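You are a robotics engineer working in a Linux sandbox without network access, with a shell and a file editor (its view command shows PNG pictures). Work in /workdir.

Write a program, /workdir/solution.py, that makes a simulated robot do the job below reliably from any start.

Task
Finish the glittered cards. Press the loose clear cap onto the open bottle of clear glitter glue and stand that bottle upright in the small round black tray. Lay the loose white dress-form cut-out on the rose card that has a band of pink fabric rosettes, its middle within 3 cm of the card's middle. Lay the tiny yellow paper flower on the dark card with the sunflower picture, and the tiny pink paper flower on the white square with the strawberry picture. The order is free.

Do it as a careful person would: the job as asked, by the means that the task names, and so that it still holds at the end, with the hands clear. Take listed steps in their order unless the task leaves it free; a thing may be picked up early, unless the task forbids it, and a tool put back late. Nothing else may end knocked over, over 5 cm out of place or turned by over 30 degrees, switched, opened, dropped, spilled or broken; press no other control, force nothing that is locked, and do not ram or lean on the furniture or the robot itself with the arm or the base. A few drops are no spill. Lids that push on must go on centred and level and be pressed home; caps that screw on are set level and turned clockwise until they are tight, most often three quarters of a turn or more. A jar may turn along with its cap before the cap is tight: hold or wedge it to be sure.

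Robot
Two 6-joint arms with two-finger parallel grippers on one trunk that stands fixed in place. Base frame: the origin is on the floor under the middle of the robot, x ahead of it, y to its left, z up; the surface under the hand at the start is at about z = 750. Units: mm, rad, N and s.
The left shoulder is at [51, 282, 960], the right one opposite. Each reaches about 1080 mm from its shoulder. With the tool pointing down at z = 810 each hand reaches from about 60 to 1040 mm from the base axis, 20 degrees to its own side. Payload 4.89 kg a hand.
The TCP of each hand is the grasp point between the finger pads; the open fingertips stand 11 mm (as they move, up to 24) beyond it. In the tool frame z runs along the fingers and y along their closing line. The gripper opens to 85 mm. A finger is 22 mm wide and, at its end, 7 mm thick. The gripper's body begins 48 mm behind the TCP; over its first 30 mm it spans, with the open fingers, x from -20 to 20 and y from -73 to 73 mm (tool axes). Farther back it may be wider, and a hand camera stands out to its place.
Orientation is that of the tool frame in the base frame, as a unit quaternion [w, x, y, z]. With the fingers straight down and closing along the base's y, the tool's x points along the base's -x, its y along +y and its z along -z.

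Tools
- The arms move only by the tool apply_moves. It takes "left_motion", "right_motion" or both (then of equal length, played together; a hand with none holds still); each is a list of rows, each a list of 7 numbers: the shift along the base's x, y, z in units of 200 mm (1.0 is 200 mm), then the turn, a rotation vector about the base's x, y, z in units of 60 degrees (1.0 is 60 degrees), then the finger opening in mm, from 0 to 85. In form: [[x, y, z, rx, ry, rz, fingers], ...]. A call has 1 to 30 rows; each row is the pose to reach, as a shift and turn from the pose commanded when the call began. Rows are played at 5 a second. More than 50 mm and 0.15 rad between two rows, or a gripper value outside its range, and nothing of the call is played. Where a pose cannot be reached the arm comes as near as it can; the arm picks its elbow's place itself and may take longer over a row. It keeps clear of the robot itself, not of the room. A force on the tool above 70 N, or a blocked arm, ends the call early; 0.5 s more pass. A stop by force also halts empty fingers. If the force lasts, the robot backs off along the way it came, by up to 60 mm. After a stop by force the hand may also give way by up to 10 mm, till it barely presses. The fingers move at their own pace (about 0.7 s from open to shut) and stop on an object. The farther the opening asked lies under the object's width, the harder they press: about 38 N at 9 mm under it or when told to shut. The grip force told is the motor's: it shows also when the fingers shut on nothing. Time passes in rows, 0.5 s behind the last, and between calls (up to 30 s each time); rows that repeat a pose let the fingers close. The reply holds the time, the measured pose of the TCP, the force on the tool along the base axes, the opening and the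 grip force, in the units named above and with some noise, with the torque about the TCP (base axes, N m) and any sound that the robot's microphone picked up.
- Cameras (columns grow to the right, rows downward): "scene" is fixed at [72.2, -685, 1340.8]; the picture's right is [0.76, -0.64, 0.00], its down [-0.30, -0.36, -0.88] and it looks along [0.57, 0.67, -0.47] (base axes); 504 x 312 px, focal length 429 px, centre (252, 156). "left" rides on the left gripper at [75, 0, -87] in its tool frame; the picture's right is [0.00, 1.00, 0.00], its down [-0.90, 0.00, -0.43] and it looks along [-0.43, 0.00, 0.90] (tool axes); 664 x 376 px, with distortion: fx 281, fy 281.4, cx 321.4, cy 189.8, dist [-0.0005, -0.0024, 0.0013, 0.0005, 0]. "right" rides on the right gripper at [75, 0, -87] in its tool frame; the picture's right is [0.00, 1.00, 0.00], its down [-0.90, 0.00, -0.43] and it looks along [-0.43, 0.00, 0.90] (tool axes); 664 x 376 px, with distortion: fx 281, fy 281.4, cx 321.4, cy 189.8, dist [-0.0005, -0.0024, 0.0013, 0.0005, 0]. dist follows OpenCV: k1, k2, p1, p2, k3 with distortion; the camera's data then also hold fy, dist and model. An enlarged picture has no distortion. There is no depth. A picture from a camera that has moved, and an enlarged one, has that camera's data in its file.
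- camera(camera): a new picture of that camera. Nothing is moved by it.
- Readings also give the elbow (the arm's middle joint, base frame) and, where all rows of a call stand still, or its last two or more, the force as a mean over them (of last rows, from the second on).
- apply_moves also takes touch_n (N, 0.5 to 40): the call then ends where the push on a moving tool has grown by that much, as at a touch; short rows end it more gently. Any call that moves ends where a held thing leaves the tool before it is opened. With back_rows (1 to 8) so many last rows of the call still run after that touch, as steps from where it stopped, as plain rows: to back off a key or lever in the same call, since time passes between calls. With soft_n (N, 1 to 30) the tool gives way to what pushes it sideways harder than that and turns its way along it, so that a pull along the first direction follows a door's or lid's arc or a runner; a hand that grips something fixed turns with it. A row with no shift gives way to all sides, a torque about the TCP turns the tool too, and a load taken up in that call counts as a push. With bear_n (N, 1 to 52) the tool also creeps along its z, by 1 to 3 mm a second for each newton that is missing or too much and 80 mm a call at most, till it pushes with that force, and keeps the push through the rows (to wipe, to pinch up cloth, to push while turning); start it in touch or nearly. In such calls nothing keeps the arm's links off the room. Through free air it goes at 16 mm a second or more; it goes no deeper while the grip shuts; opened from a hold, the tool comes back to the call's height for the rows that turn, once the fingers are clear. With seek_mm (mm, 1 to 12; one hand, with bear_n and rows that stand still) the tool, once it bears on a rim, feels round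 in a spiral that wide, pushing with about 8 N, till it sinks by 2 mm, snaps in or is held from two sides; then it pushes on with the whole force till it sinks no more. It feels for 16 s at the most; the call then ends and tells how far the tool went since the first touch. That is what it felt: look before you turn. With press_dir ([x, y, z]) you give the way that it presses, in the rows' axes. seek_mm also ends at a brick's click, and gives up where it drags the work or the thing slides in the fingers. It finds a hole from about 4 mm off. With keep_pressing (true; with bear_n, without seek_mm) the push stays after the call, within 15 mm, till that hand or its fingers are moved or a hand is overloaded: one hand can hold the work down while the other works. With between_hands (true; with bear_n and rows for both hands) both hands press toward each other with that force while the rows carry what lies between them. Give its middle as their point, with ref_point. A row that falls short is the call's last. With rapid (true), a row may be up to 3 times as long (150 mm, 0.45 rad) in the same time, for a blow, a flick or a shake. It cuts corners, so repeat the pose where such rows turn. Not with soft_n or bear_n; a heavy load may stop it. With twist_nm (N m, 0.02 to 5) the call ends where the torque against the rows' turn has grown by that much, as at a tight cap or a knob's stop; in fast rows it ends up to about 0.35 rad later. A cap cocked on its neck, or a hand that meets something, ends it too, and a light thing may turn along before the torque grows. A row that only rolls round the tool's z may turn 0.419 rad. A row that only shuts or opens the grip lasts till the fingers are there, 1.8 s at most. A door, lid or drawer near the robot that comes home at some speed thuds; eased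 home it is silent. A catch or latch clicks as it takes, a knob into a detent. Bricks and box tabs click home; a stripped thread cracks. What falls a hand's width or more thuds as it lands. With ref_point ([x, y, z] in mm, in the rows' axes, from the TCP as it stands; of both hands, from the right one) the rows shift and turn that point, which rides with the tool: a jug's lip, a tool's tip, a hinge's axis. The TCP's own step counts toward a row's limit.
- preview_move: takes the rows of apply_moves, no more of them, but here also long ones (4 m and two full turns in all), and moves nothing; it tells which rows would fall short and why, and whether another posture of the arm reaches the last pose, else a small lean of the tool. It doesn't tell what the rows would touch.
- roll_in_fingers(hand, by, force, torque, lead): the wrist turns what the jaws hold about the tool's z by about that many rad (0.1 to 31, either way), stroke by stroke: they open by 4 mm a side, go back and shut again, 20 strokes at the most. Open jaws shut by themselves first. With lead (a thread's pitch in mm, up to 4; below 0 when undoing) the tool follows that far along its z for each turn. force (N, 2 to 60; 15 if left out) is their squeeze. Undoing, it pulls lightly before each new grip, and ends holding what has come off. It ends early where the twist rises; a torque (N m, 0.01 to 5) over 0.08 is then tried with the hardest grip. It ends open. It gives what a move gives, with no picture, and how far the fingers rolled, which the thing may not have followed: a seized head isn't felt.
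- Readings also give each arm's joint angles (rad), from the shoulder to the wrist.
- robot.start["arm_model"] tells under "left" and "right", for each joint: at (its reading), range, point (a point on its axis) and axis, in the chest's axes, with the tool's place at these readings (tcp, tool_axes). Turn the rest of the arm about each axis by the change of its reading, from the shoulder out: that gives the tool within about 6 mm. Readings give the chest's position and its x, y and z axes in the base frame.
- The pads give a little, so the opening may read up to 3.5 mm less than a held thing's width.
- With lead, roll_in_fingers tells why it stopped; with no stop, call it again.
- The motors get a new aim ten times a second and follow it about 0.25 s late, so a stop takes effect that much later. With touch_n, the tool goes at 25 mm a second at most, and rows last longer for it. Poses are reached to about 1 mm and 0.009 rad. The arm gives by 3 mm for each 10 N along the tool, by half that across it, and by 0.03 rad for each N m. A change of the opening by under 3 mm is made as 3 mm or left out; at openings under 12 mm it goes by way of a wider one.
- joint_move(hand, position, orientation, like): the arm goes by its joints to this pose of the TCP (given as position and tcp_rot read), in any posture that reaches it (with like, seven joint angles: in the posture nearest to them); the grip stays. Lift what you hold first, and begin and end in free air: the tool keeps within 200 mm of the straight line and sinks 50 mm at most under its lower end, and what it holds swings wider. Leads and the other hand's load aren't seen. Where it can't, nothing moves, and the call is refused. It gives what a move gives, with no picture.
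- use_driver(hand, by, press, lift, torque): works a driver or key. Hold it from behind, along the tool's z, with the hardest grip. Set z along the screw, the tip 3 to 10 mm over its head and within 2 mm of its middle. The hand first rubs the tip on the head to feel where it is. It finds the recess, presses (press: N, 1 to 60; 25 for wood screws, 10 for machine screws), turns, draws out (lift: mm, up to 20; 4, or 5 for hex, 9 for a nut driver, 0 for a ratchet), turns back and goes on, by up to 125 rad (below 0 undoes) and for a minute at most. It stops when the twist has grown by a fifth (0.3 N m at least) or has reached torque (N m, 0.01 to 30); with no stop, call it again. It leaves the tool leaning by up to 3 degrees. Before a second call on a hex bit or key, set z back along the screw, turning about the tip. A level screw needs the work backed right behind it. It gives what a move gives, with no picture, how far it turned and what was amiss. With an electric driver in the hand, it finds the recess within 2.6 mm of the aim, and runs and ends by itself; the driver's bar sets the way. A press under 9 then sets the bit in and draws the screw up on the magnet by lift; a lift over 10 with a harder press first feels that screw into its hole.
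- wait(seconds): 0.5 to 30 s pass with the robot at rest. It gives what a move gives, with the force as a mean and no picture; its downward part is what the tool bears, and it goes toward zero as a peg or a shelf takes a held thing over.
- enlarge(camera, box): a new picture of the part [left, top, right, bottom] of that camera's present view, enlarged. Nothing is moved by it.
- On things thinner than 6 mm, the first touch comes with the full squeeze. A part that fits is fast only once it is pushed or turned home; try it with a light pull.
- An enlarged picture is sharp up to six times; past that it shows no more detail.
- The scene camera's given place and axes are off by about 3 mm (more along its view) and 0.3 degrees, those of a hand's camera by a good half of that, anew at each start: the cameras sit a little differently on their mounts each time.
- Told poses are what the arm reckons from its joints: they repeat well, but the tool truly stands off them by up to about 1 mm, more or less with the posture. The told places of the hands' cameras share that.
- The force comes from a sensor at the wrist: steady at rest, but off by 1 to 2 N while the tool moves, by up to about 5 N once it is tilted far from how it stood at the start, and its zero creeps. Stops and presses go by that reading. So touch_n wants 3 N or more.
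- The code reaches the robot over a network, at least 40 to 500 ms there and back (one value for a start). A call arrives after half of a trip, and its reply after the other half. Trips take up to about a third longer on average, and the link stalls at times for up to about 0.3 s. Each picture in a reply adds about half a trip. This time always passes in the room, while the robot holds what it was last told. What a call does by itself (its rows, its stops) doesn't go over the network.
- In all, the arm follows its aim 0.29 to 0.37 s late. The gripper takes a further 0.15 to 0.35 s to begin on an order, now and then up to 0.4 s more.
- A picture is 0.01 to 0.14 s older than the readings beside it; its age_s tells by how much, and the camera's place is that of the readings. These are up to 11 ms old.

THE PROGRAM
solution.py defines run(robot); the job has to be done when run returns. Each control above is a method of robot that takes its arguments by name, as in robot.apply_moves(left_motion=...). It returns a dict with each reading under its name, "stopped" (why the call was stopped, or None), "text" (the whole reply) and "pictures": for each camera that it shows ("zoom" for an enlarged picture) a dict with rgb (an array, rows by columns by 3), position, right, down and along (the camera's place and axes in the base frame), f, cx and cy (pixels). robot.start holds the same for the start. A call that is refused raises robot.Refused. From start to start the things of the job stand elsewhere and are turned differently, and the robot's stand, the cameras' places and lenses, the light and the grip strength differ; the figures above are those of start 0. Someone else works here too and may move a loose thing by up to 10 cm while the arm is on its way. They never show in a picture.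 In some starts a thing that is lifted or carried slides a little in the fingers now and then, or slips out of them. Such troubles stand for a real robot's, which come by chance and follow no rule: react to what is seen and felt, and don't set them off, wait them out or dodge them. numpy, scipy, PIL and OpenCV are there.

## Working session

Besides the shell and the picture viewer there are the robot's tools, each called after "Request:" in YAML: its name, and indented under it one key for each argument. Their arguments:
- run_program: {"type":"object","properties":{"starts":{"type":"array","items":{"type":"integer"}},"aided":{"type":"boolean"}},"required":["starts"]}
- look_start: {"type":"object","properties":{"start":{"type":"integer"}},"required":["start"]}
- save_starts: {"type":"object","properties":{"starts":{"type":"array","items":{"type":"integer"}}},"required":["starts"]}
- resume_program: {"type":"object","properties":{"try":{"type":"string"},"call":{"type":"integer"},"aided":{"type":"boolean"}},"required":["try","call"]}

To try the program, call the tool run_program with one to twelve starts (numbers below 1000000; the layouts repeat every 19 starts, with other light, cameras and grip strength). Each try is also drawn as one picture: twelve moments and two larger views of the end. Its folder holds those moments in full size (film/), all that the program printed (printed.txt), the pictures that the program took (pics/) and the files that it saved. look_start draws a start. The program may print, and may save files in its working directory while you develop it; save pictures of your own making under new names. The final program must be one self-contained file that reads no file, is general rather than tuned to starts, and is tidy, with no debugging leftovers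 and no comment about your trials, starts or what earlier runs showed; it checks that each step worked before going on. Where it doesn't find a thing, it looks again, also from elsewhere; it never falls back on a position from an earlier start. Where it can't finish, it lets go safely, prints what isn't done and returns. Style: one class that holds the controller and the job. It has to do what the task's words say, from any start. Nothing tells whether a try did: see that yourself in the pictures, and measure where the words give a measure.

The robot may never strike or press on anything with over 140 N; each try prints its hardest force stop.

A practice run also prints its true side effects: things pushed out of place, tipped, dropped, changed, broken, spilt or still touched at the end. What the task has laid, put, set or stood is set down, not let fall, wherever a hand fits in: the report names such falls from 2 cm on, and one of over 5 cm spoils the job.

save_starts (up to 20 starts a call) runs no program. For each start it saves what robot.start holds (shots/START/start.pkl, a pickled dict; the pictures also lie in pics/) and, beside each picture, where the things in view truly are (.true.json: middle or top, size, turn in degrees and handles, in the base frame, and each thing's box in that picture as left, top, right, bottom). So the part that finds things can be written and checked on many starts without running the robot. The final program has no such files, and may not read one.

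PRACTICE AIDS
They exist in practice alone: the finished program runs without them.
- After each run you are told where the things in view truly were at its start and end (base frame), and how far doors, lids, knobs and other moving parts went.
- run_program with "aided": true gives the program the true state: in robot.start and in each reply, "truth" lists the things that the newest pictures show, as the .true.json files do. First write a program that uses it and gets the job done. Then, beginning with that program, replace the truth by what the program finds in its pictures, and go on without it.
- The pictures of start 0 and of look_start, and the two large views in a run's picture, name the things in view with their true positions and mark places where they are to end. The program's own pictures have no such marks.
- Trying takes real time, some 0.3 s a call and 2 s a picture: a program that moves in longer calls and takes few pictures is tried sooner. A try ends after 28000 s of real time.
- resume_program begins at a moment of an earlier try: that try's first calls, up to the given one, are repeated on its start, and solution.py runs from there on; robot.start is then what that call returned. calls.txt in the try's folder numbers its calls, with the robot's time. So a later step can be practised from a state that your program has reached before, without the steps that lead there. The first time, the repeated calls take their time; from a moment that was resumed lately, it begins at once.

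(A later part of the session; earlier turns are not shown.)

View /tmp/a.png

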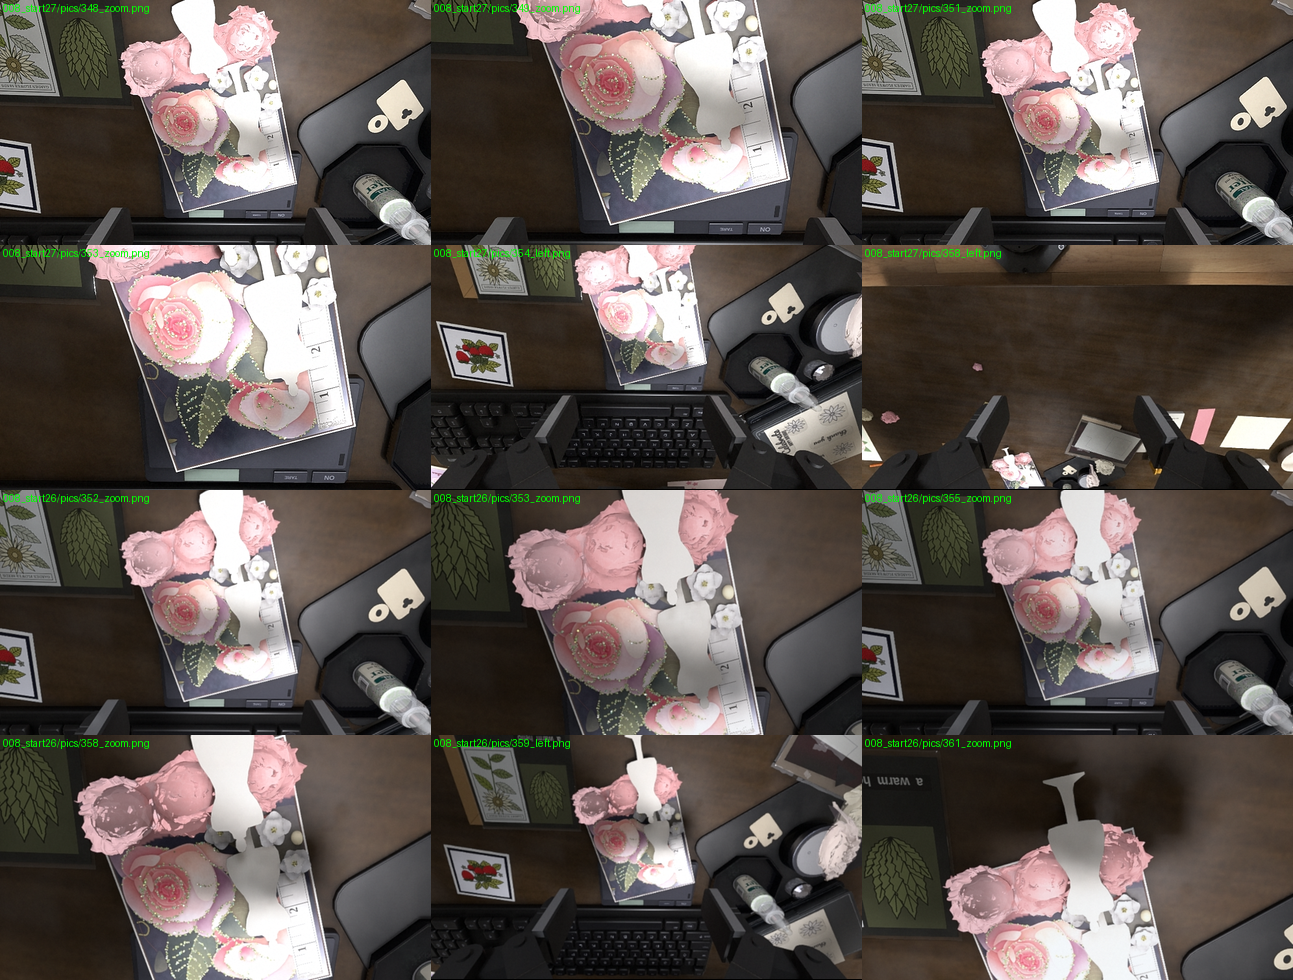

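```bash
cd /workdir; ls; cat main.py
```

```text
base.txt
debug.txt
dev.py
ev1.py
ev2.py
ev3.py
lg.sh
main.py
mont.py
part1.py
pics
probe.py
runs
shots
solution.py
start0
tab.py
vis.py
"""Finish the glittered cards: cap the glue, stand it in the tray, and lay three trimmings on their cards.

Lengths are in mm and places in the base frame. Angles are in degrees unless they feed a sine.
"""
import cv2
import numpy as np
from scipy.spatial.transform import Rotation


def box(u0, u1, v0, v1):
    return np.array([[u0, v0], [u1, v0], [u1, v1], [u0, v1]], float)


def oval(u, v, ru, rv=None, corners=24):
    turn = (np.arange(corners) + 0.5) * 2 * np.pi / corners
    return np.stack([u + ru * np.cos(turn), v + (rv or ru) * np.sin(turn)], 1)


def mirrored(half):
    return np.vstack([half, np.array(half)[::-1] * [1, -1]])


def turned(points, angle):
    cos, sin = np.cos(np.radians(angle)), np.sin(np.radians(angle))
    return np.asarray(points, float) @ [[cos, sin], [-sin, cos]]


def wrapped(angle, period=360):
    return (angle + period / 2) % period - period / 2


DESK_Z = 750.0
DESK_COLOUR = (70, 54, 43)

# Shapes in a thing's own frame: outlines as (along, across), round things as (height, radius).
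PETALS = oval(0, 0, 1, corners=30) * (9.2 + 1.1 * np.cos((np.arange(30) + 0.5) * np.pi / 3))[:, None]
DRESS = mirrored([(-42, 10.6), (-38, 4), (-30, 2.7), (-20, 2.7), (-18.5, 13.5), (-13, 14.7), (-4, 13.3), (4, 9.8),
                  (10, 8.2), (14, 9), (20, 12), (25, 13.3), (30, 13), (31.5, 4.2), (36, 2.4), (42, 2.4)])
BOTTLE = [(0, 11.5), (1.5, 12.6), (44, 12.6), (50, 10), (63.5, 10), (65, 9), (65, 4.5), (68, 4.4), (82, 1.2)]
CAP = [(0, 7.1), (2, 6.9), (9, 6.7), (12, 5.8), (15.5, 3), (19, 2.9), (21, 1.9)]

# How each thing looks: flat patches, or a profile with a colour for the lower and the upper half. z is the height of
# its middle over the desk, turn the angle after which it looks the same, grain and fine the cell sizes for searching
# and measuring, size the width of a close look, and sure the score that counts as seen. hue makes its first colour
# stand out on any ground. limits bound its log brightness against the ground (contrast), the fine detail inside
# it (rough), how far its brighter parts stray from its hue (stain), and the share of ground with its hue (blend).
FLOWER_LOOK = dict(hue=1, z=3, turn=72, grain=1.2, fine=0.6, size=70, sure=0.65, limits=dict(blend=(0, 0.3)))
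BOTTLE_LOOK = dict(profile=BOTTLE, colours=[(150, 150, 142), (170, 168, 166)], size=130, sure=0.6,
                   limits=dict(contrast=(0.6, 3), stain=(0, 0.1)))
CAP_LOOK = dict(profile=CAP, colours=[(96, 87, 81)] * 2, size=65, sure=0.55,
                limits=dict(contrast=(0.3, 0.8), blend=(0, 0.25)))
LOOKS = {
    'pink flower': dict(FLOWER_LOOK, patches=[PETALS], colours=[(184, 140, 146)]),
    'yellow flower': dict(FLOWER_LOOK, patches=[PETALS], colours=[(172, 155, 108)]),
    'dress form': dict(patches=[DRESS], colours=[(196, 187, 181)], hue=0.5, z=3, turn=360, grain=2, fine=0.8,
                       size=130, sure=0.78, limits=dict(rough=(0, 0.04))),
    'rose card': dict(patches=[box(-72, -37, -57, 57), box(-37, 70, -54, 54), oval(-7, -24, 26),
                               [(15, -54), (70, -54), (70, -2), (45, -14), (25, -30)]],
                      colours=[(223, 182, 185), (203, 193, 193), (214, 177, 173), (133, 130, 132)], hue=0.5,
                      z=10, turn=360, grain=3.5, fine=2, size=200, sure=0.5, limits=dict(rough=(0.1, 0.5))),
    'sunflower card': dict(patches=[box(-52, 52, -56, 56), box(-30, 46, -50, 1), box(-17, 46, 4, 51)],
                           colours=[(60, 57, 53), (173, 174, 165), (103, 105, 75)],
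                           z=2, turn=360, grain=3, fine=1.2, size=170, sure=0.5, limits=dict(contrast=(-0.3, 0.8))),
    'strawberry square': dict(patches=[box(-37.5, 37.5, -39, 39), box(-34.5, 34.5, -36, 36), box(-31, 31, -32.5, 32.5),
                                       oval(10, 6, 11, 16), oval(-8, 6, 7, 17)],
                              colours=[(195, 184, 182), (60, 59, 63), (195, 184, 180), (131, 130, 94), (150, 67, 62)],
                              z=1, turn=360, grain=2.5, fine=1, size=130, sure=0.3, limits={}),
    'tray': dict(patches=[oval(0, 0, 47, corners=8), oval(0, 0, 41, corners=8)], colours=[(20, 19, 20), (32, 30, 31)],
                 z=12, turn=45, grain=2, fine=1.2, size=140, sure=0.42, limits=dict(rough=(0, 0.12))),
    'bottle': dict(BOTTLE_LOOK, z=41, turn=0, grain=1.5, fine=0.3),
    'lying bottle': dict(BOTTLE_LOOK, z=12.6, turn=360, grain=2, fine=0.6),
    'cap': dict(CAP_LOOK, z=10.5, turn=0, grain=1, fine=0.25),
    'lying cap': dict(CAP_LOOK, z=7, turn=360, grain=1.2, fine=0.3),
}

# How each thing is gripped: the jaws' opening and closing, the widths that count as a hold, the fingertips' height
# over the ground, and how far along the thing from its middle.
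FLOWER_GRIP = dict(opening=36, closing=10, width=(15, 24), tips=1, along=0)
GRIPS = {
    'pink flower': FLOWER_GRIP,
    'yellow flower': FLOWER_GRIP,
    'dress form': dict(opening=45, closing=16, width=(18, 31), tips=1, along=10),
    'bottle': dict(opening=50, closing=14, width=(22, 28), tips=22, along=0),
    'lying bottle': dict(opening=50, closing=14, width=(22, 28), tips=4, along=-12),
    'cap': dict(opening=30, closing=3, width=(11.5, 16), tips=3, along=0),
    'lying cap': dict(opening=30, closing=3, width=(11, 16), tips=1, along=-5),
}

# Where each thing goes: its base, the spot in the base's own frame, and how far from the base's middle it may end.
GOALS = {
    'bottle': dict(base='tray', spot=(0, 0), within=25),
    'dress form': dict(base='rose card', spot=(8, -13), within=26),
    'yellow flower': dict(base='sunflower card', spot=(0, 0), within=30),
    'pink flower': dict(base='strawberry square', spot=(0, 0), within=22),
}
# The radius of each base and the height of its surface over the desk.
BASES = {'tray': (42, 7), 'rose card': (70, 11), 'sunflower card': (56, 2), 'strawberry square': (40, 1)}
STEPS = ['cap', *GOALS]
THINGS = [*STEPS, *BASES]

SIDES = {'left': 1, 'right': -1}
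REACH = 905          # of a hand that points down, from its arm's first axis
CRUISE_Z = 875       # the fingertips pass over bottles, the wrist under a desk lamp
SURVEY_Z = 1020
FINGER = 24          # the fingertips beyond the TCP, with the jaws at most half open
CARRY_HEIGHT = 35    # of a load over the desk
NOZZLE = 82          # the open bottle's height
CAP_SEAT = 65        # the height of the seated cap's mouth over the bottle's foot
NEAREST_X = 235      # things are sought from here on, clear of the robot's own stand
TRIES = 4            # of a look or a part of a step
STEP_TRIES = 10


class CardFinisher:
    """Finds things with the hand cameras, moves them with guarded motions, and checks each result.

    A step that goes wrong raises RuntimeError; the hands are then cleared and the step begins again with a new look.
    """

    def __init__(self, robot):
        self.robot = robot
        self.readings = robot.start
        self.aim = {hand: np.zeros(2) for hand in SIDES}
        self.opening = {hand: 85 for hand in SIDES}
        self.load = {hand: None for hand in SIDES}
        self.bias = {}
        self.mount = {}
        for hand in SIDES:
            position, rotation = self.pose(hand)
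            picture = robot.start['pictures'][hand]
            axes = {key: rotation.inv().apply(picture[key]) for key in ('right', 'down', 'along')}
            self.mount[hand] = dict(picture, position=rotation.inv().apply(picture['position'] - position), **axes)
        self.places = {}
        self.doubted = []
        self.cap_may_be_on = False
        self.snapped = False
        self.done = set()

    # ---------------------------------------------------------------- motion

    def pose(self, hand):
        w, x, y, z = self.readings[f'{hand}_tcp_rot']
        return np.array(self.readings[f'{hand}_position']), Rotation.from_quat([x, y, z, w])

    @staticmethod
    def attitude(yaw, pitch):
        """The tool's rotation: fingers down, tilted back by pitch, then turned about the vertical by yaw."""
        return Rotation.from_euler('yz', [180 + pitch, yaw], degrees=True)

    def arm_axis(self, hand):
        return np.add(self.robot.start['arm_model'][hand]['point'][0], self.robot.start['chest position'])[:2]

    def spare_reach(self, hand, *points):
        return min(REACH - np.linalg.norm(point - self.arm_axis(hand)) for point in points)

    def play(self, hand, rows, **options):
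        """Play rows of (shift, rotation vector). True if a touch that was asked for ended them."""
        motion = [[*map(float, shift / 200), *map(float, np.degrees(turn) / 60), self.opening[hand]]
                  for shift, turn in rows]
        self.readings = self.robot.apply_moves(**{f'{hand}_motion': motion}, **options)
        stopped = self.readings['stopped'] or ''
        if self.load[hand] and ('left the tool' in stopped or self.readings[f'{hand}_grasp_force'] < 3):
            name, self.load[hand] = self.load[hand]['name'], None
            self.places[name] = dict(self.places[name], xy=self.pose(hand)[0][:2])
            raise RuntimeError(f'the {name} slipped out of the fingers')
        if stopped and not ('touch_n' in options and 'as was asked' in stopped):
            raise RuntimeError(f'the {hand} hand was stopped: {stopped}')
        return bool(stopped)

    def move(self, hand, position, yaw=None, pitch=0, speed=200, **options):
        """Move the TCP in a straight line. True if a touch ended the move."""
        aim = self.aim[hand] if yaw is None else np.array([yaw, pitch], float)
        while True:
            start, rotation = self.pose(hand)
            shift, swing = position - start, aim - self.aim[hand]
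            count = int(max(np.linalg.norm(shift) * 5 / speed, np.linalg.norm(swing) / 5.5)) + 1
            shares = np.arange(1, min(count, 30) + 1) / count
            aims = self.aim[hand] + np.outer(shares, swing)
            rows = [(shift * share, (self.attitude(*angles) * rotation.inv()).as_rotvec())
                    for share, angles in zip(shares, aims)]
            try:
                if self.play(hand, rows, **options):
                    return True
            finally:
                fingers, _, tool_z = self.pose(hand)[1].as_matrix().T[[1, 0, 2]]
                reached = np.degrees(np.arctan2(-fingers[0], fingers[1]))
                self.aim[hand] = np.array([reached, np.degrees(np.arcsin(-tool_z[:2] @ turned((1, 0), reached)))])
            if np.linalg.norm(start + rows[-1][0] - self.pose(hand)[0]) > 12 or abs(self.aim[hand] - aims[-1]).max() > 5:
                raise RuntimeError(f'the {hand} hand cannot reach {np.round(position)}')
            self.aim[hand] = aims[-1]
            if count <= 30:
                return False

    def move_z(self, hand, z, **options):
        return self.move(hand, np.array([*self.pose(hand)[0][:2], z]), **options)

    def stay(self, hand, rows, **options):
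        self.play(hand, [(np.zeros(3), np.zeros(3))] * rows, **options)

    def set_jaws(self, hand, opening):
        self.opening[hand] = opening
        self.stay(hand, 3)

    def feel_down(self, hand, xy, z, beyond=12):
        """Go down until something is touched, slowly from shortly over z on. The TCP's height there, or None."""
        for goal, speed in ((z + 8, 24), (z - beyond, 7)):
            if goal < self.pose(hand)[0][2] and self.move(hand, np.array([*xy, goal]), speed=speed, touch_n=3):
                return self.pose(hand)[0][2]
        return None

    def park(self, hand):
        spot = np.array([280, 620 * SIDES[hand], 980])
        position = self.pose(hand)[0]
        if np.linalg.norm(spot - position) < 20:
            return
        if position[2] < CRUISE_Z - 5:
            self.move_z(hand, CRUISE_Z)
        if position[2] < CRUISE_Z + 20:
            self.move(hand, np.array([430, position[1], CRUISE_Z]), yaw=0)
        self.move(hand, spot, yaw=0)

    def cruise(self, hand, xy, yaw):
        """Bring a hand over xy, or as near as it reaches, with the other hand out of its way."""
        self.park('left' if hand == 'right' else 'right')
        position = self.pose(hand)[0]
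        if position[2] > CRUISE_Z + 20:
            self.move(hand, np.array([400, np.clip(position[1], -300, 300), CRUISE_Z]), yaw=0)
        elif position[2] < CRUISE_Z - 5:
            self.move_z(hand, CRUISE_Z, speed=100)
        out = xy - self.arm_axis(hand)
        xy = self.arm_axis(hand) + out * min(1, REACH / np.linalg.norm(out))
        self.move(hand, np.array([*xy, CRUISE_Z]), yaw, speed=120 if self.load[hand] else 200)

    # ---------------------------------------------------------------- pictures

    @staticmethod
    def project(picture, points):
        """Pixels of points in space. The lenses' distortion is under a pixel where things are measured."""
        rays = np.asarray(points, float) - picture['position']
        depth = np.maximum(rays @ picture['along'], 1e-3)
        return np.stack([picture['cx'] + picture['f'] * (rays @ picture['right']) / depth,
                         picture['cy'] + picture.get('fy', picture['f']) * (rays @ picture['down']) / depth], -1)

    def top_view(self, picture, corner, shape, z, step):
        """The picture mapped onto a level grid, and which cells it shows past the fingers and their load."""
        x, y = np.mgrid[:shape[0], :shape[1]] * step
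        points = np.stack([x + corner[0], y + corner[1], np.full(shape, z)], -1)
        pixels = self.project(picture, points).astype(np.float32)
        rgb = picture['rgb'].astype(np.float32)
        shrink = step * picture['f'] / np.linalg.norm(points[shape[0] // 2, shape[1] // 2] - picture['position'])
        if shrink > 1.2:
            rgb = cv2.GaussianBlur(rgb, (0, 0), 0.4 * shrink)
        view = cv2.remap(rgb, pixels, None, cv2.INTER_LINEAR, borderMode=cv2.BORDER_REPLICATE)
        side = np.abs(pixels[..., 0] - picture['cx']) / picture['f']
        down = (pixels[..., 1] - picture['cy']) / picture['f']
        gap, load = picture['gap'], picture['load']
        outer = 0.0048 * gap + np.interp(down, [0.07, 0.12, 0.28, 0.31, 0.66], [0.06, 0.12, 0.17, 0.3, 0.85])
        hidden = (down > 0.06 + 0.0006 * gap) & (side < outer) & (side > (-1 if load else 0.0039 * gap))
        if load in ('bottle', 'dress form'):
            hidden |= (side < 0.13) & (down > -0.2)
        return view, ((pixels >= 0) & (pixels < rgb.shape[1::-1])).all(-1) & ~hidden

    @staticmethod
    def tint(rgb):
        """Red and blue against green, which brightness leaves alone."""
        rgb = np.log(np.asarray(rgb, np.float32) + 10)
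        return rgb[..., ::2] - rgb[..., 1:2]

    def edges(self, rgb, look, blur):
        """Directions in which the picture gets brighter or nearer to the thing's hue; faint slopes count less."""
        rgb = cv2.GaussianBlur(rgb, (0, 0), blur / 2)
        light = np.log(rgb.mean(-1) + 10)
< truncated lines 292-496 >
...s[hand] = bias

    def free_spot(self, hand, name):
        """Bare desk near a thing that both hands reach, with room for a tilted hand beside the standing bottle."""
        xy = self.places[name]['xy']
        self.cruise(hand, np.array([450, np.clip(xy[1], -120, 120)]), 0)
        self.move_z(hand, SURVEY_Z)
        step, corner = 4, np.array([300, -340])
        view, seen = self.top_view(self.look(hand), corner, (90, 171), DESK_Z, step)
        points = corner + step * np.stack(np.mgrid[:90, :171], -1)
        distance = np.linalg.norm(points - xy, axis=-1)
        plain = np.linalg.norm(self.edges(view, {}, 1.0), axis=-1) < 0.8
        brown = np.linalg.norm(self.tint(cv2.GaussianBlur(view, (0, 0), 1)) - self.tint(DESK_COLOUR), axis=-1) < 0.2
        bare = seen & plain & brown | (distance < 0.45 * LOOKS[name]['size'])
        room = step * cv2.distanceTransform(bare.astype(np.uint8), cv2.DIST_L2, 5)
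        cost = distance + 20 * np.maximum(0, 60 - room)
        cost += 1000 * ((abs(points[..., 0] - 470) > 90) | (abs(points[..., 1]) > 260))
        if name != 'bottle' and 'bottle' in self.places:
            cost += 20 * np.maximum(0, 120 - abs(points[..., 1] - self.places['bottle']['xy'][1]))
        return points[np.unravel_index(cost.argmin(), cost.shape)].astype(float)

    # ---------------------------------------------------------------- handling things

    def jaw_yaw(self, name):
        """The yaw for gripping a thing: across a long one, else where the jaws keep clear of its neighbours."""
        found = self.places[name]
        if LOOKS[found['form']]['turn'] == 360:
            return wrapped(found['angle']) if abs(wrapped(found['angle'])) < 105 else wrapped(found['angle'], 180)

        def room(yaw):
            gaps = [30]
            for other in set(GRIPS) & set(self.places) - {name}:
                ahead, aside = abs(turned(self.places[other]['xy'] - found['xy'], -yaw))
                half = (30, 85) if other == 'bottle' else (20, 40)
                gaps.append(max(ahead - half[0], aside - half[1]))
            return min(gaps) - abs(yaw) / 100

        return max(range(-90, 91, 15), key=room)

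    def close_on(self, hand, form):
        """Shut the jaws and note what they hold. False if that is not as wide as the thing."""
        self.set_jaws(hand, GRIPS[form]['closing'])
        low, high = GRIPS[form]['width']
        if not low <= self.readings[f'{hand}_finger_gap'] <= high or self.readings[f'{hand}_grasp_force'] < 5:
            return False
        position = self.pose(hand)[0]
        self.load[hand] = dict(name=form.replace('lying ', ''), origin=position[:2], offset=np.zeros(2),
                               hang=position[2] - DESK_Z - self.ground(form, position[:2]))
        return True

    def pick(self, hand, name, upright=True):
        """Grip a thing from above, after a fresh look at it."""
        self.opening[hand] = 85
        found = self.inspect(hand, name, np.clip(self.jaw_yaw(name), -90, 90))
        if upright and found['form'] != name:
            raise RuntimeError(f'the {name} has fallen over')
        grip = GRIPS[found['form']]
        xy = found['xy'] + turned((grip['along'], 0), found['angle'])
        if self.spare_reach(hand, xy) < 0:
            raise RuntimeError(f'the {name} is out of reach for the {hand} hand')
        self.opening[hand] = grip['opening']
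        self.cruise(hand, xy, self.jaw_yaw(name))
        floor = DESK_Z + self.ground(name, xy) + FINGER
        if found['form'] == 'bottle':
            if self.move(hand, np.array([*xy, floor + grip['tips']]), speed=24, touch_n=4):
                raise RuntimeError('the fingers met something on their way round the bottle')
        else:
            touch = self.feel_down(hand, xy, floor)
            if touch is None or touch > floor + 20:
                raise RuntimeError(f'the fingers did not get down beside the {name}')
            self.move(hand, np.array([*xy, touch + grip['tips']]))
        if not self.close_on(hand, found['form']):
            raise RuntimeError(f'the jaws missed the {name}')
        self.load[hand]['offset'] = turned(found['xy'] - xy, -self.aim[hand][0])
        return found

    def carry(self, hand, xy, yaw):
        """Take the load to xy, low over the desk unless the standing bottle is near the way."""
        load, start = self.load[hand], self.pose(hand)[0]
        xy = xy - turned(load['offset'], yaw)
        z = max(DESK_Z + load['hang'] + CARRY_HEIGHT, start[2])
        if load['name'] != 'bottle' and 'bottle' in self.places:
            way = np.linspace(start[:2], xy, 50)
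            if np.linalg.norm(way - self.places['bottle']['xy'], axis=1).min() < 100:
                z = CRUISE_Z
        if z > start[2] + 1:
            self.move_z(hand, z, speed=50)
        self.move(hand, np.array([*xy, z]), yaw, speed=100)

    def release(self, hand, opening):
        self.load[hand] = None
        self.set_jaws(hand, opening)

    def set_down(self, hand):
        """Lower the load until it rests, let go and rise."""
        load, xy = self.load[hand], self.pose(hand)[0][:2]
        if self.feel_down(hand, xy, DESK_Z + self.ground(load['name'], xy) + load['hang'], beyond=20) is None:
            raise RuntimeError(f"the {load['name']} found nothing to rest on")
        self.release(hand, self.readings[f'{hand}_finger_gap'] + 12)
        self.move_z(hand, self.pose(hand)[0][2] + 20, speed=40)
        self.move_z(hand, CRUISE_Z, speed=100)

    def shift(self, hand, name, xy, angle=None):
        """Move a thing to a spot on the desk, turned as near to angle as the wrist allows."""
        found = self.pick(hand, name, upright=False)
        turn = 0 if angle is None else wrapped(angle - found['angle'])
        turn = np.clip(self.aim[hand][0] + turn, -90, 90) - self.aim[hand][0]
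        self.carry(hand, xy, self.aim[hand][0] + turn)
        self.set_down(hand)
        self.places[name] = dict(found, xy=xy, angle=found['angle'] + turn)

    def hand_for(self, *names):
        """The hand that best reaches all these things; the first is passed across if neither hand does."""
        points = [self.place_of(name) for name in names]
        hand = max(SIDES, key=lambda side: self.spare_reach(side, *points))
        if self.spare_reach(hand, *points) < 0:
            if len(names) == 1:
                raise RuntimeError(f'the {names[0]} is out of reach')
            hand, helper = self.hand_for(*names[1:]), self.hand_for(names[0])
            self.shift(helper, names[0], self.free_spot(helper, names[0]))
        return hand

    def tip_up(self, hand, name):
        """Grip a lying bottle or cap with the hand leaning over its tip, swing it upright and stand it down."""
        found = self.inspect(hand, name, wrapped(self.places[name]['angle']))
        grip, yaw = GRIPS[found['form']], wrapped(found['angle'])
        lean, hang = 55, 42 if name == 'bottle' else 22.5
        length = LOOKS[name]['profile'][-1][0]
        xy = found['xy'] + turned((hang - length / 2, 0), yaw)
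        floor = DESK_Z + FINGER * np.cos(np.radians(lean)) + 11 * np.sin(np.radians(lean))
        self.opening[hand] = grip['opening']
        self.move(hand, np.array([*xy, floor + 60]), yaw, lean)
        touch = self.feel_down(hand, xy, floor)
        if touch is None or touch > floor + 6:
            raise RuntimeError(f'the fingers did not get down beside the {name}')
        self.move(hand, np.array([*xy, touch + 1]))
        if not self.close_on(hand, found['form']):
            raise RuntimeError(f'the jaws missed the {name}')
        self.load[hand]['hang'] = hang
        self.move_z(hand, DESK_Z + hang + 25, speed=50)
        self.move(hand, np.array([*xy, DESK_Z + hang + 25]), yaw, lean - 90)
        self.set_down(hand)
        self.places[name] = dict(found, form=name, xy=xy - turned((17 - LOOKS[found['form']]['z'], 0), yaw))

    def stand_up(self, name):
        """Set the bottle or the cap upright if it was last seen lying."""
        for _ in range(TRIES):
            hand = self.hand_for(name)
            if self.places[name]['form'] == name or self.inspect(hand, name)['form'] == name:
                return
            found, spot = self.places[name], self.free_spot(hand, name)
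            if np.linalg.norm(spot - found['xy']) > 30 or abs(wrapped(found['angle'])) > 20:
                self.shift(hand, name, spot, angle=0)
            else:
                self.tip_up(hand, name)
        raise RuntimeError(f'the {name} would not stand')

    # ---------------------------------------------------------------- the job

    def offer_cap(self):
        """Lower the cap onto the bottle's nozzle. Gives the hand that holds it there."""
        self.snapped = self.cap_may_be_on = False
        self.stand_up('cap')
        hand = self.hand_for('cap', 'bottle')
        self.calibrate(hand, 'bottle')
        self.pick(hand, 'cap')
        yaw = self.aim[hand][0]
        bottle = self.inspect(hand, 'bottle', yaw)
        if bottle['form'] != 'bottle' or self.spare_reach(hand, bottle['xy']) < 0:
            raise RuntimeError('the bottle is not ready for the cap')
        self.cap_may_be_on = True
        self.cruise(hand, bottle['xy'], yaw)
        seat = DESK_Z + self.ground('bottle', bottle['xy']) + CAP_SEAT + self.load[hand]['hang']
        touch = self.feel_down(hand, bottle['xy'], seat + NOZZLE - CAP_SEAT, beyond=25)
        if touch is None or touch > seat + 10:
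            self.cap_may_be_on = False
            self.bias.pop(hand, None)
            raise RuntimeError('the cap missed the nozzle')
        return hand

    def regrip_cap(self):
        """Feel for a cap on the nozzle. Gives the hand that then holds it, or None."""
        hand = self.hand_for('bottle')
        self.calibrate(hand, 'bottle')
        bottle = self.inspect(hand, 'bottle')
        if bottle['form'] != 'bottle':
            raise RuntimeError('the bottle has fallen over')
        self.opening[hand] = 40
        self.cruise(hand, bottle['xy'], 0)
        z = DESK_Z + self.ground('bottle', bottle['xy']) + CAP_SEAT + 4 + FINGER
        if not self.move(hand, np.array([*bottle['xy'], z]), speed=24, touch_n=3) and self.close_on(hand, 'cap'):
            self.places['cap'] = dict(bottle, form='cap')
            return hand
        self.release(hand, 40)
        self.move_z(hand, CRUISE_Z)
        return None

    def cap_bottle(self):
        """Press the cap home on the bottle; the snap tells that it is."""
        self.stand_up('bottle')
        hand = self.cap_may_be_on and self.regrip_cap() or self.offer_cap()
        for force in (24, 36):
            self.stay(hand, 8, bear_n=force)
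            self.snapped |= 'snap' in self.readings['text']
            if self.snapped:
                break
        self.move_z(hand, self.pose(hand)[0][2] + 0.35 * self.readings[f'{hand}_contact_force'][2], speed=20)
        self.release(hand, 36)
        del self.places['cap']
        self.move_z(hand, CRUISE_Z + 3, speed=50)
        if not self.snapped:
            raise RuntimeError('the cap did not snap home')

    def is_in_place(self, name):
        """Look whether a thing rests on its base, and stands if it is the bottle."""
        goal = GOALS[name]
        hand = self.hand_for(goal['base'])
        self.opening[hand] = 85
        base = self.inspect(hand, goal['base'])
        found = self.measure(hand, name, self.places[name]['xy'], doubt=0.65)
        if found:
            self.places[name] = found
        return bool(found) and found['form'] == name and np.linalg.norm(found['xy'] - base['xy']) < goal['within']

    def deliver(self, name):
        """Take a thing to its base and set it down there, unless it is seen to be there."""
        goal = GOALS[name]
        if np.linalg.norm(self.place_of(name) - self.place_of(goal['base'])) < goal['within'] and self.is_in_place(name):
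            return
        hand = self.hand_for(name, goal['base'])
        base = self.inspect(hand, goal['base'])
        found = self.pick(hand, name)
        for _ in range(TRIES):
            spot = base['xy'] + turned(goal['spot'], base['angle'])
            yaw = wrapped(base['angle'], 180) if name == 'dress form' else 0
            self.carry(hand, spot, yaw)
            seen = self.measure(hand, goal['base'], base['xy'])
            if seen and np.linalg.norm(seen['xy'] - base['xy']) < 8:
                break
            base = self.inspect(hand, goal['base'])
        self.places[name] = dict(found, xy=spot, angle=yaw)
        self.set_down(hand)
        if not self.is_in_place(name):
            raise RuntimeError(f"the {name} is not seen on the {goal['base']}")

    def put_back(self, hand):
        """Set a load down where it came from."""
        if self.load[hand]:
            name, origin = self.load[hand]['name'], self.load[hand]['origin']
            self.cruise(hand, origin, self.aim[hand][0])
            self.set_down(hand)
            self.places[name] = dict(self.places[name], xy=origin)

    def let_go(self, hand):
        """Open the jaws and rise, if the hand is down among the things."""
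        if self.pose(hand)[0][2] < CRUISE_Z - 5:
            self.release(hand, max(50, self.opening[hand]))
            self.move_z(hand, CRUISE_Z, speed=60)

    def attempt(self, action, *arguments):
        """Run an action and tell whether it went through."""
        try:
            action(*arguments)
            return True
        except (RuntimeError, self.robot.Refused) as trouble:
            print(f'Setback: {trouble}.')
            return False

    def work_through(self):
        """Do the steps that are open, each until it has worked or has been tried often enough."""
        tries = dict.fromkeys(STEPS, 0)
        while True:
            steps = [name for name in STEPS if name not in self.done and tries[name] < STEP_TRIES
                     and (name != 'bottle' or 'cap' in self.done)]
            if not steps:
                return
            name = steps[0]
            tries[name] += 1
            if self.attempt(self.cap_bottle) if name == 'cap' else self.attempt(self.deliver, name):
                self.done.add(name)
                continue
            for hand in SIDES:
                self.attempt(self.put_back, hand)
                self.attempt(self.let_go, hand)
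            if self.places.get('bottle', {}).get('form') == 'lying bottle':
                self.done -= {'cap', 'bottle'}

    def work(self):
        """Do the job, then go over it once more to see that everything has stayed in place."""
        self.work_through()
        self.done &= {'cap'}
        self.work_through()
        for hand in SIDES:
            self.attempt(self.park, hand)
        for name in STEPS:
            if name not in self.done:
                print(f"Not done: the {name} is not on the {GOALS[name]['base'] if name in GOALS else 'bottle'}.")


def run(robot):
    CardFinisher(robot).work()
```

```bash
cd /workdir; cat debug.txt; cat dev.py; cat probe.py; cat lg.sh; cat ev2.py; ls runs
```

```text
import traceback, time
class Debug(CardFinisher):
    def __init__(self, robot):
        self.f = open('log.txt', 'w'); self.n = 0; self.truth = {}
        super().__init__(robot)
        self.note(robot.start)
    def log(self, *a):
        print('%6.1f' % self.readings['clock'], *a, file=self.f, flush=True)
    def note(self, r):
        out = []
        for t in r.get('truth') or []:
            c = t.get('centre', t.get('top'))
            if t['name'] in ('glitter glue bottle', 'glitter glue cap', 'paper flower', 'chipboard dress form', 'paint tray', 'sunflower card') or 'straw' in t['name'] or 'rose card' in t['name']:
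                key = (t['name'], tuple(c), t.get('tilt'))
                if key not in self.truth:
                    self.truth[key] = 1; out.append('%s %s %s %s' % (t['name'][-10:], [int(v) for v in c], t.get('yaw'), t.get('tilt')))
        if out: self.log('   TRUE', '; '.join(out))
    def play(self, hand, rows, **o):
        try:
            return super().play(hand, rows, **o)
        finally:
            r = self.readings
            self.log(hand[0], len(rows), o or '', r[hand + '_position'], np.round(self.aim[hand]).tolist(), 'F', r[hand + '_contact_force'], 'gap', r[hand + '_finger_gap'], r[hand + '_grasp_force'], (r['stopped'] or '')[:70], [l for l in r['text'].split('\n') if l.startswith('heard')] or '')
            self.note(r)
    def look(self, hand, point=None, size=None):
        p = super().look(hand, point, size)
        self.n += 1; self.log('look', self.n, hand, size or '', p['gap'], p['load'])
        return p
    def s(self, f): return f and '%s %s %.0f %.2f' % (f['form'], np.round(f['xy'], 1).tolist(), f['angle'], f['score'])
    def refine(self, *a):
        f = super().refine(*a); self.log('   refine', self.s(f)); return f
    def measure(self, hand, name, xy, **k):
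        f = super().measure(hand, name, xy, **k); self.log('   MEASURE', name, np.round(xy).tolist(), '->', self.s(f)); return f
    def survey(self, name):
        try: super().survey(name)
        finally: self.log('SURVEY', name, [self.s(f) for f in self.places.values()])
    def calibrate(self, *a):
        super().calibrate(*a); self.log('BIAS', self.bias)
    def free_spot(self, *a):
        f = super().free_spot(*a); self.log('SPOT', f); return f
    def attempt(self, action, *a):
        def act():
            try: action(*a)
            except Exception as e:
                self.log('TROUBLE', repr(e)); raise
        return super().attempt(act)
    def deliver(self, name):
        self.log('DELIVER', name); super().deliver(name)
def run(robot):
    Debug(robot).work()
import json,pickle,numpy as np,cv2
def load(s): return pickle.load(open(f'shots/{s}/start.pkl','rb'))
def ray(p,u,v):
    d=np.array(p['along'])+np.array(p['right'])*(u-p['cx'])/p['f']+np.array(p['down'])*(v-p['cy'])/p.get('fy',p['f'])
    return np.array(p['position'],float),d/np.linalg.norm(d)
def tri(rs):
    A=np.zeros((3,3));b=np.zeros(3)
    for o,d in rs:
        M=np.eye(3)-np.outer(d,d);A+=M;b+=M@o
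    return np.linalg.solve(A,b)
def truth(s):
    out={}
    for c in ['scene','left','right']:
        for t in json.load(open(f'shots/{s}/pics/000_{c}.true.json'))['things']:
            out[(t['name'],tuple(t.get('centre',t.get('top'))))]=t
    return list(out.values())
def off(s):
    t=[t for t in truth(s) if t['name']=='paint tray'][0]
    return np.array(t['top'])-[884,167,757]
def pic(path):
    p=json.load(open(path.replace('.png','.json')))
    for k in ['position','right','down','along']: p[k]=np.array(p[k],float)
    p['rgb']=cv2.imread(path)[:,:,::-1].copy()
    return p
def proj(p,P):
    d=np.array(P,float)-p['position'];z=d@p['along']
    return np.stack([p['cx']+p['f']*(d@p['right'])/z,p['cy']+p.get('fy',p['f'])*(d@p['down'])/z],-1)
def onz(p,u,v,z):
    o,d=ray(p,u,v);return o+d*(z-o[2])/d[2]
import glob
def data():
    out={}
    for f in sorted(glob.glob('runs/*/data.pkl')):
        out[f.split('/')[1]]=pickle.load(open(f,'rb'))
    return out
def ortho(p,c,half,z,res):
    g=np.arange(-half,half+res/2,res);Y,X=np.meshgrid(c[1]+g,c[0]+g)
    uv=proj(p,np.stack([X,Y,np.full_like(X,z)],-1)).astype(np.float32)
    return cv2.remap(p['rgb'],uv[...,0],uv[...,1],cv2.INTER_LINEAR)
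def save(path,im): cv2.imwrite(path,np.ascontiguousarray(im[:,:,::-1]))
import re,os
def looks(run):
    """pictures of a debug run with gap/load attached"""
    fs=sorted((f for f in glob.glob(f'runs/{run}/pics/*.png') if not os.path.basename(f).startswith('000')),key=lambda f:int(os.path.basename(f).split('_')[0]))
    L=[l for l in open(f'runs/{run}/log.txt') if re.match(r'\s*[\d.]+ look ',l)]
    out=[]
    for f,l in zip(fs,L):
        m=re.match(r'\s*([\d.]+) look (\d+) (\w+) (\d*) ([\d.]+) (.*)',l)
        p=pic(f);p.update(gap=float(m[5]),load=None if m[6]=='None' else m[6],size=int(m[4] or 0),hand=m[3],n=int(m[2]),file=f,t=float(m[1]))
        out.append(p)
    return out
s=open('/workdir/main.py').read()
s=s.replace("        miss += sum(max(0, low","        self.info = dict(values, miss=miss*10)\n        miss += sum(max(0, low")
s=s.replace("                    score = fits[p, q]","                    self.info = {}\n                    score = fits[p, q]").replace("angle=angle, score=score","angle=angle, score=score, edge=fits[p, q] / shown, **self.info")
exec(s)
v=CardFinisher.__new__(CardFinisher);v.places={}
F_=['score','edge','miss','contrast','rough','blend','stain']
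def row(f): return '%-14s %s %4.0f '%(f.get('form'),np.round(f.get('xy',0),1),f.get('angle',0))+' '.join('%s %.2f'%(k[:4],f.get(k,0)) for k in F_)
#!/bin/bash
# short view of a debug log
grep -h "TROUBLE\|BIAS\|SPOT\|None$\|heard" runs/$1/log.txt | grep -v " look " | cut -c1-${2:-170}
import sys,time
from dev import *
from probe import *
D=data();
K=[('pink flower','pink',0),('yellow flower','yellow',0),('dress form','dress',0),('rose card','rose',16),('sunflower card','sun',-2),('strawberry square','straw',-10),('tray','tray',0),('bottle','bottle',0),('cap','cap',0)]
F_=['score','edge','miss','contrast','rough','blend','stain']
def row(f): return ' '.join('%5.2f'%f.get(k,0) for k in F_)
def rng(L): 
    return '\n'.join('     %s '%n+' '.join('%5.2f'%fn([f.get(k,0) for f in L]) for k in F_) for n,fn in (('min',min),('max',max)))
print('         '+' '.join(k[:5].rjust(5) for k in F_))
for name,k,ang in K:
    if len(sys.argv)>1 and k not in sys.argv: continue
    t0=time.time();n=0;T=[];fl=[];fine=[];err=[]
    for r,(P,log) in D.items():
        o=P['tray']-[884,167,760];best=[]
        for t,h,g,p in log:
            p['gap']=g;p['load']=None
            if t in('near','far'):
                F=v.search(p,name,p['position'][:2]+([150,0] if t=='near' else [270,0]),(230,400));n+=1
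                best+=[f for f in F if np.linalg.norm(f['xy']-P[k][:2])<14][:1]
                fl+=[dict(f,at=(f['xy']-o[:2]).astype(int).tolist()) for f in F if np.linalg.norm(f['xy']-P[k][:2])>=30][:2]
            elif t.endswith(':'+k):
                F=v.search(p,name,P[k][:2]+[4,-3],20)
                f=v.refine(p,F[0]) if F else dict(score=0)
                if f['score']<0.3: print('   weak',r,t,f['score']);continue
                fine.append(f)
                if t.startswith('hover'): err.append(np.round([*(f['xy']-P[k][:2]),wrapped(f['angle']-ang)],1).tolist())
        T.append(max(best,key=lambda f:f['score']) if best else {})
    print(name,'%.2fs'%((time.time()-t0)/n));print('  coarse\n'+rng(T));print('  fine\n'+rng(fine))
    shown=[]
    for f in sorted(fl,key=lambda f:-f['score']):
        if all(np.linalg.norm(np.array(f['at'])-s)>25 for s in shown) and len(shown)<3:
            shown.append(f['at']);print('   false',row(f),f['at'])
002_start0
003_start0
004_start0
005_start0
006_start1
006_start10
006_start13
006_start16
006_start17
006_start3
006_start5
006_start9
007_start0
007_start9
008_start21
008_start23
008_start25
008_start26
008_start27
008_start30
```

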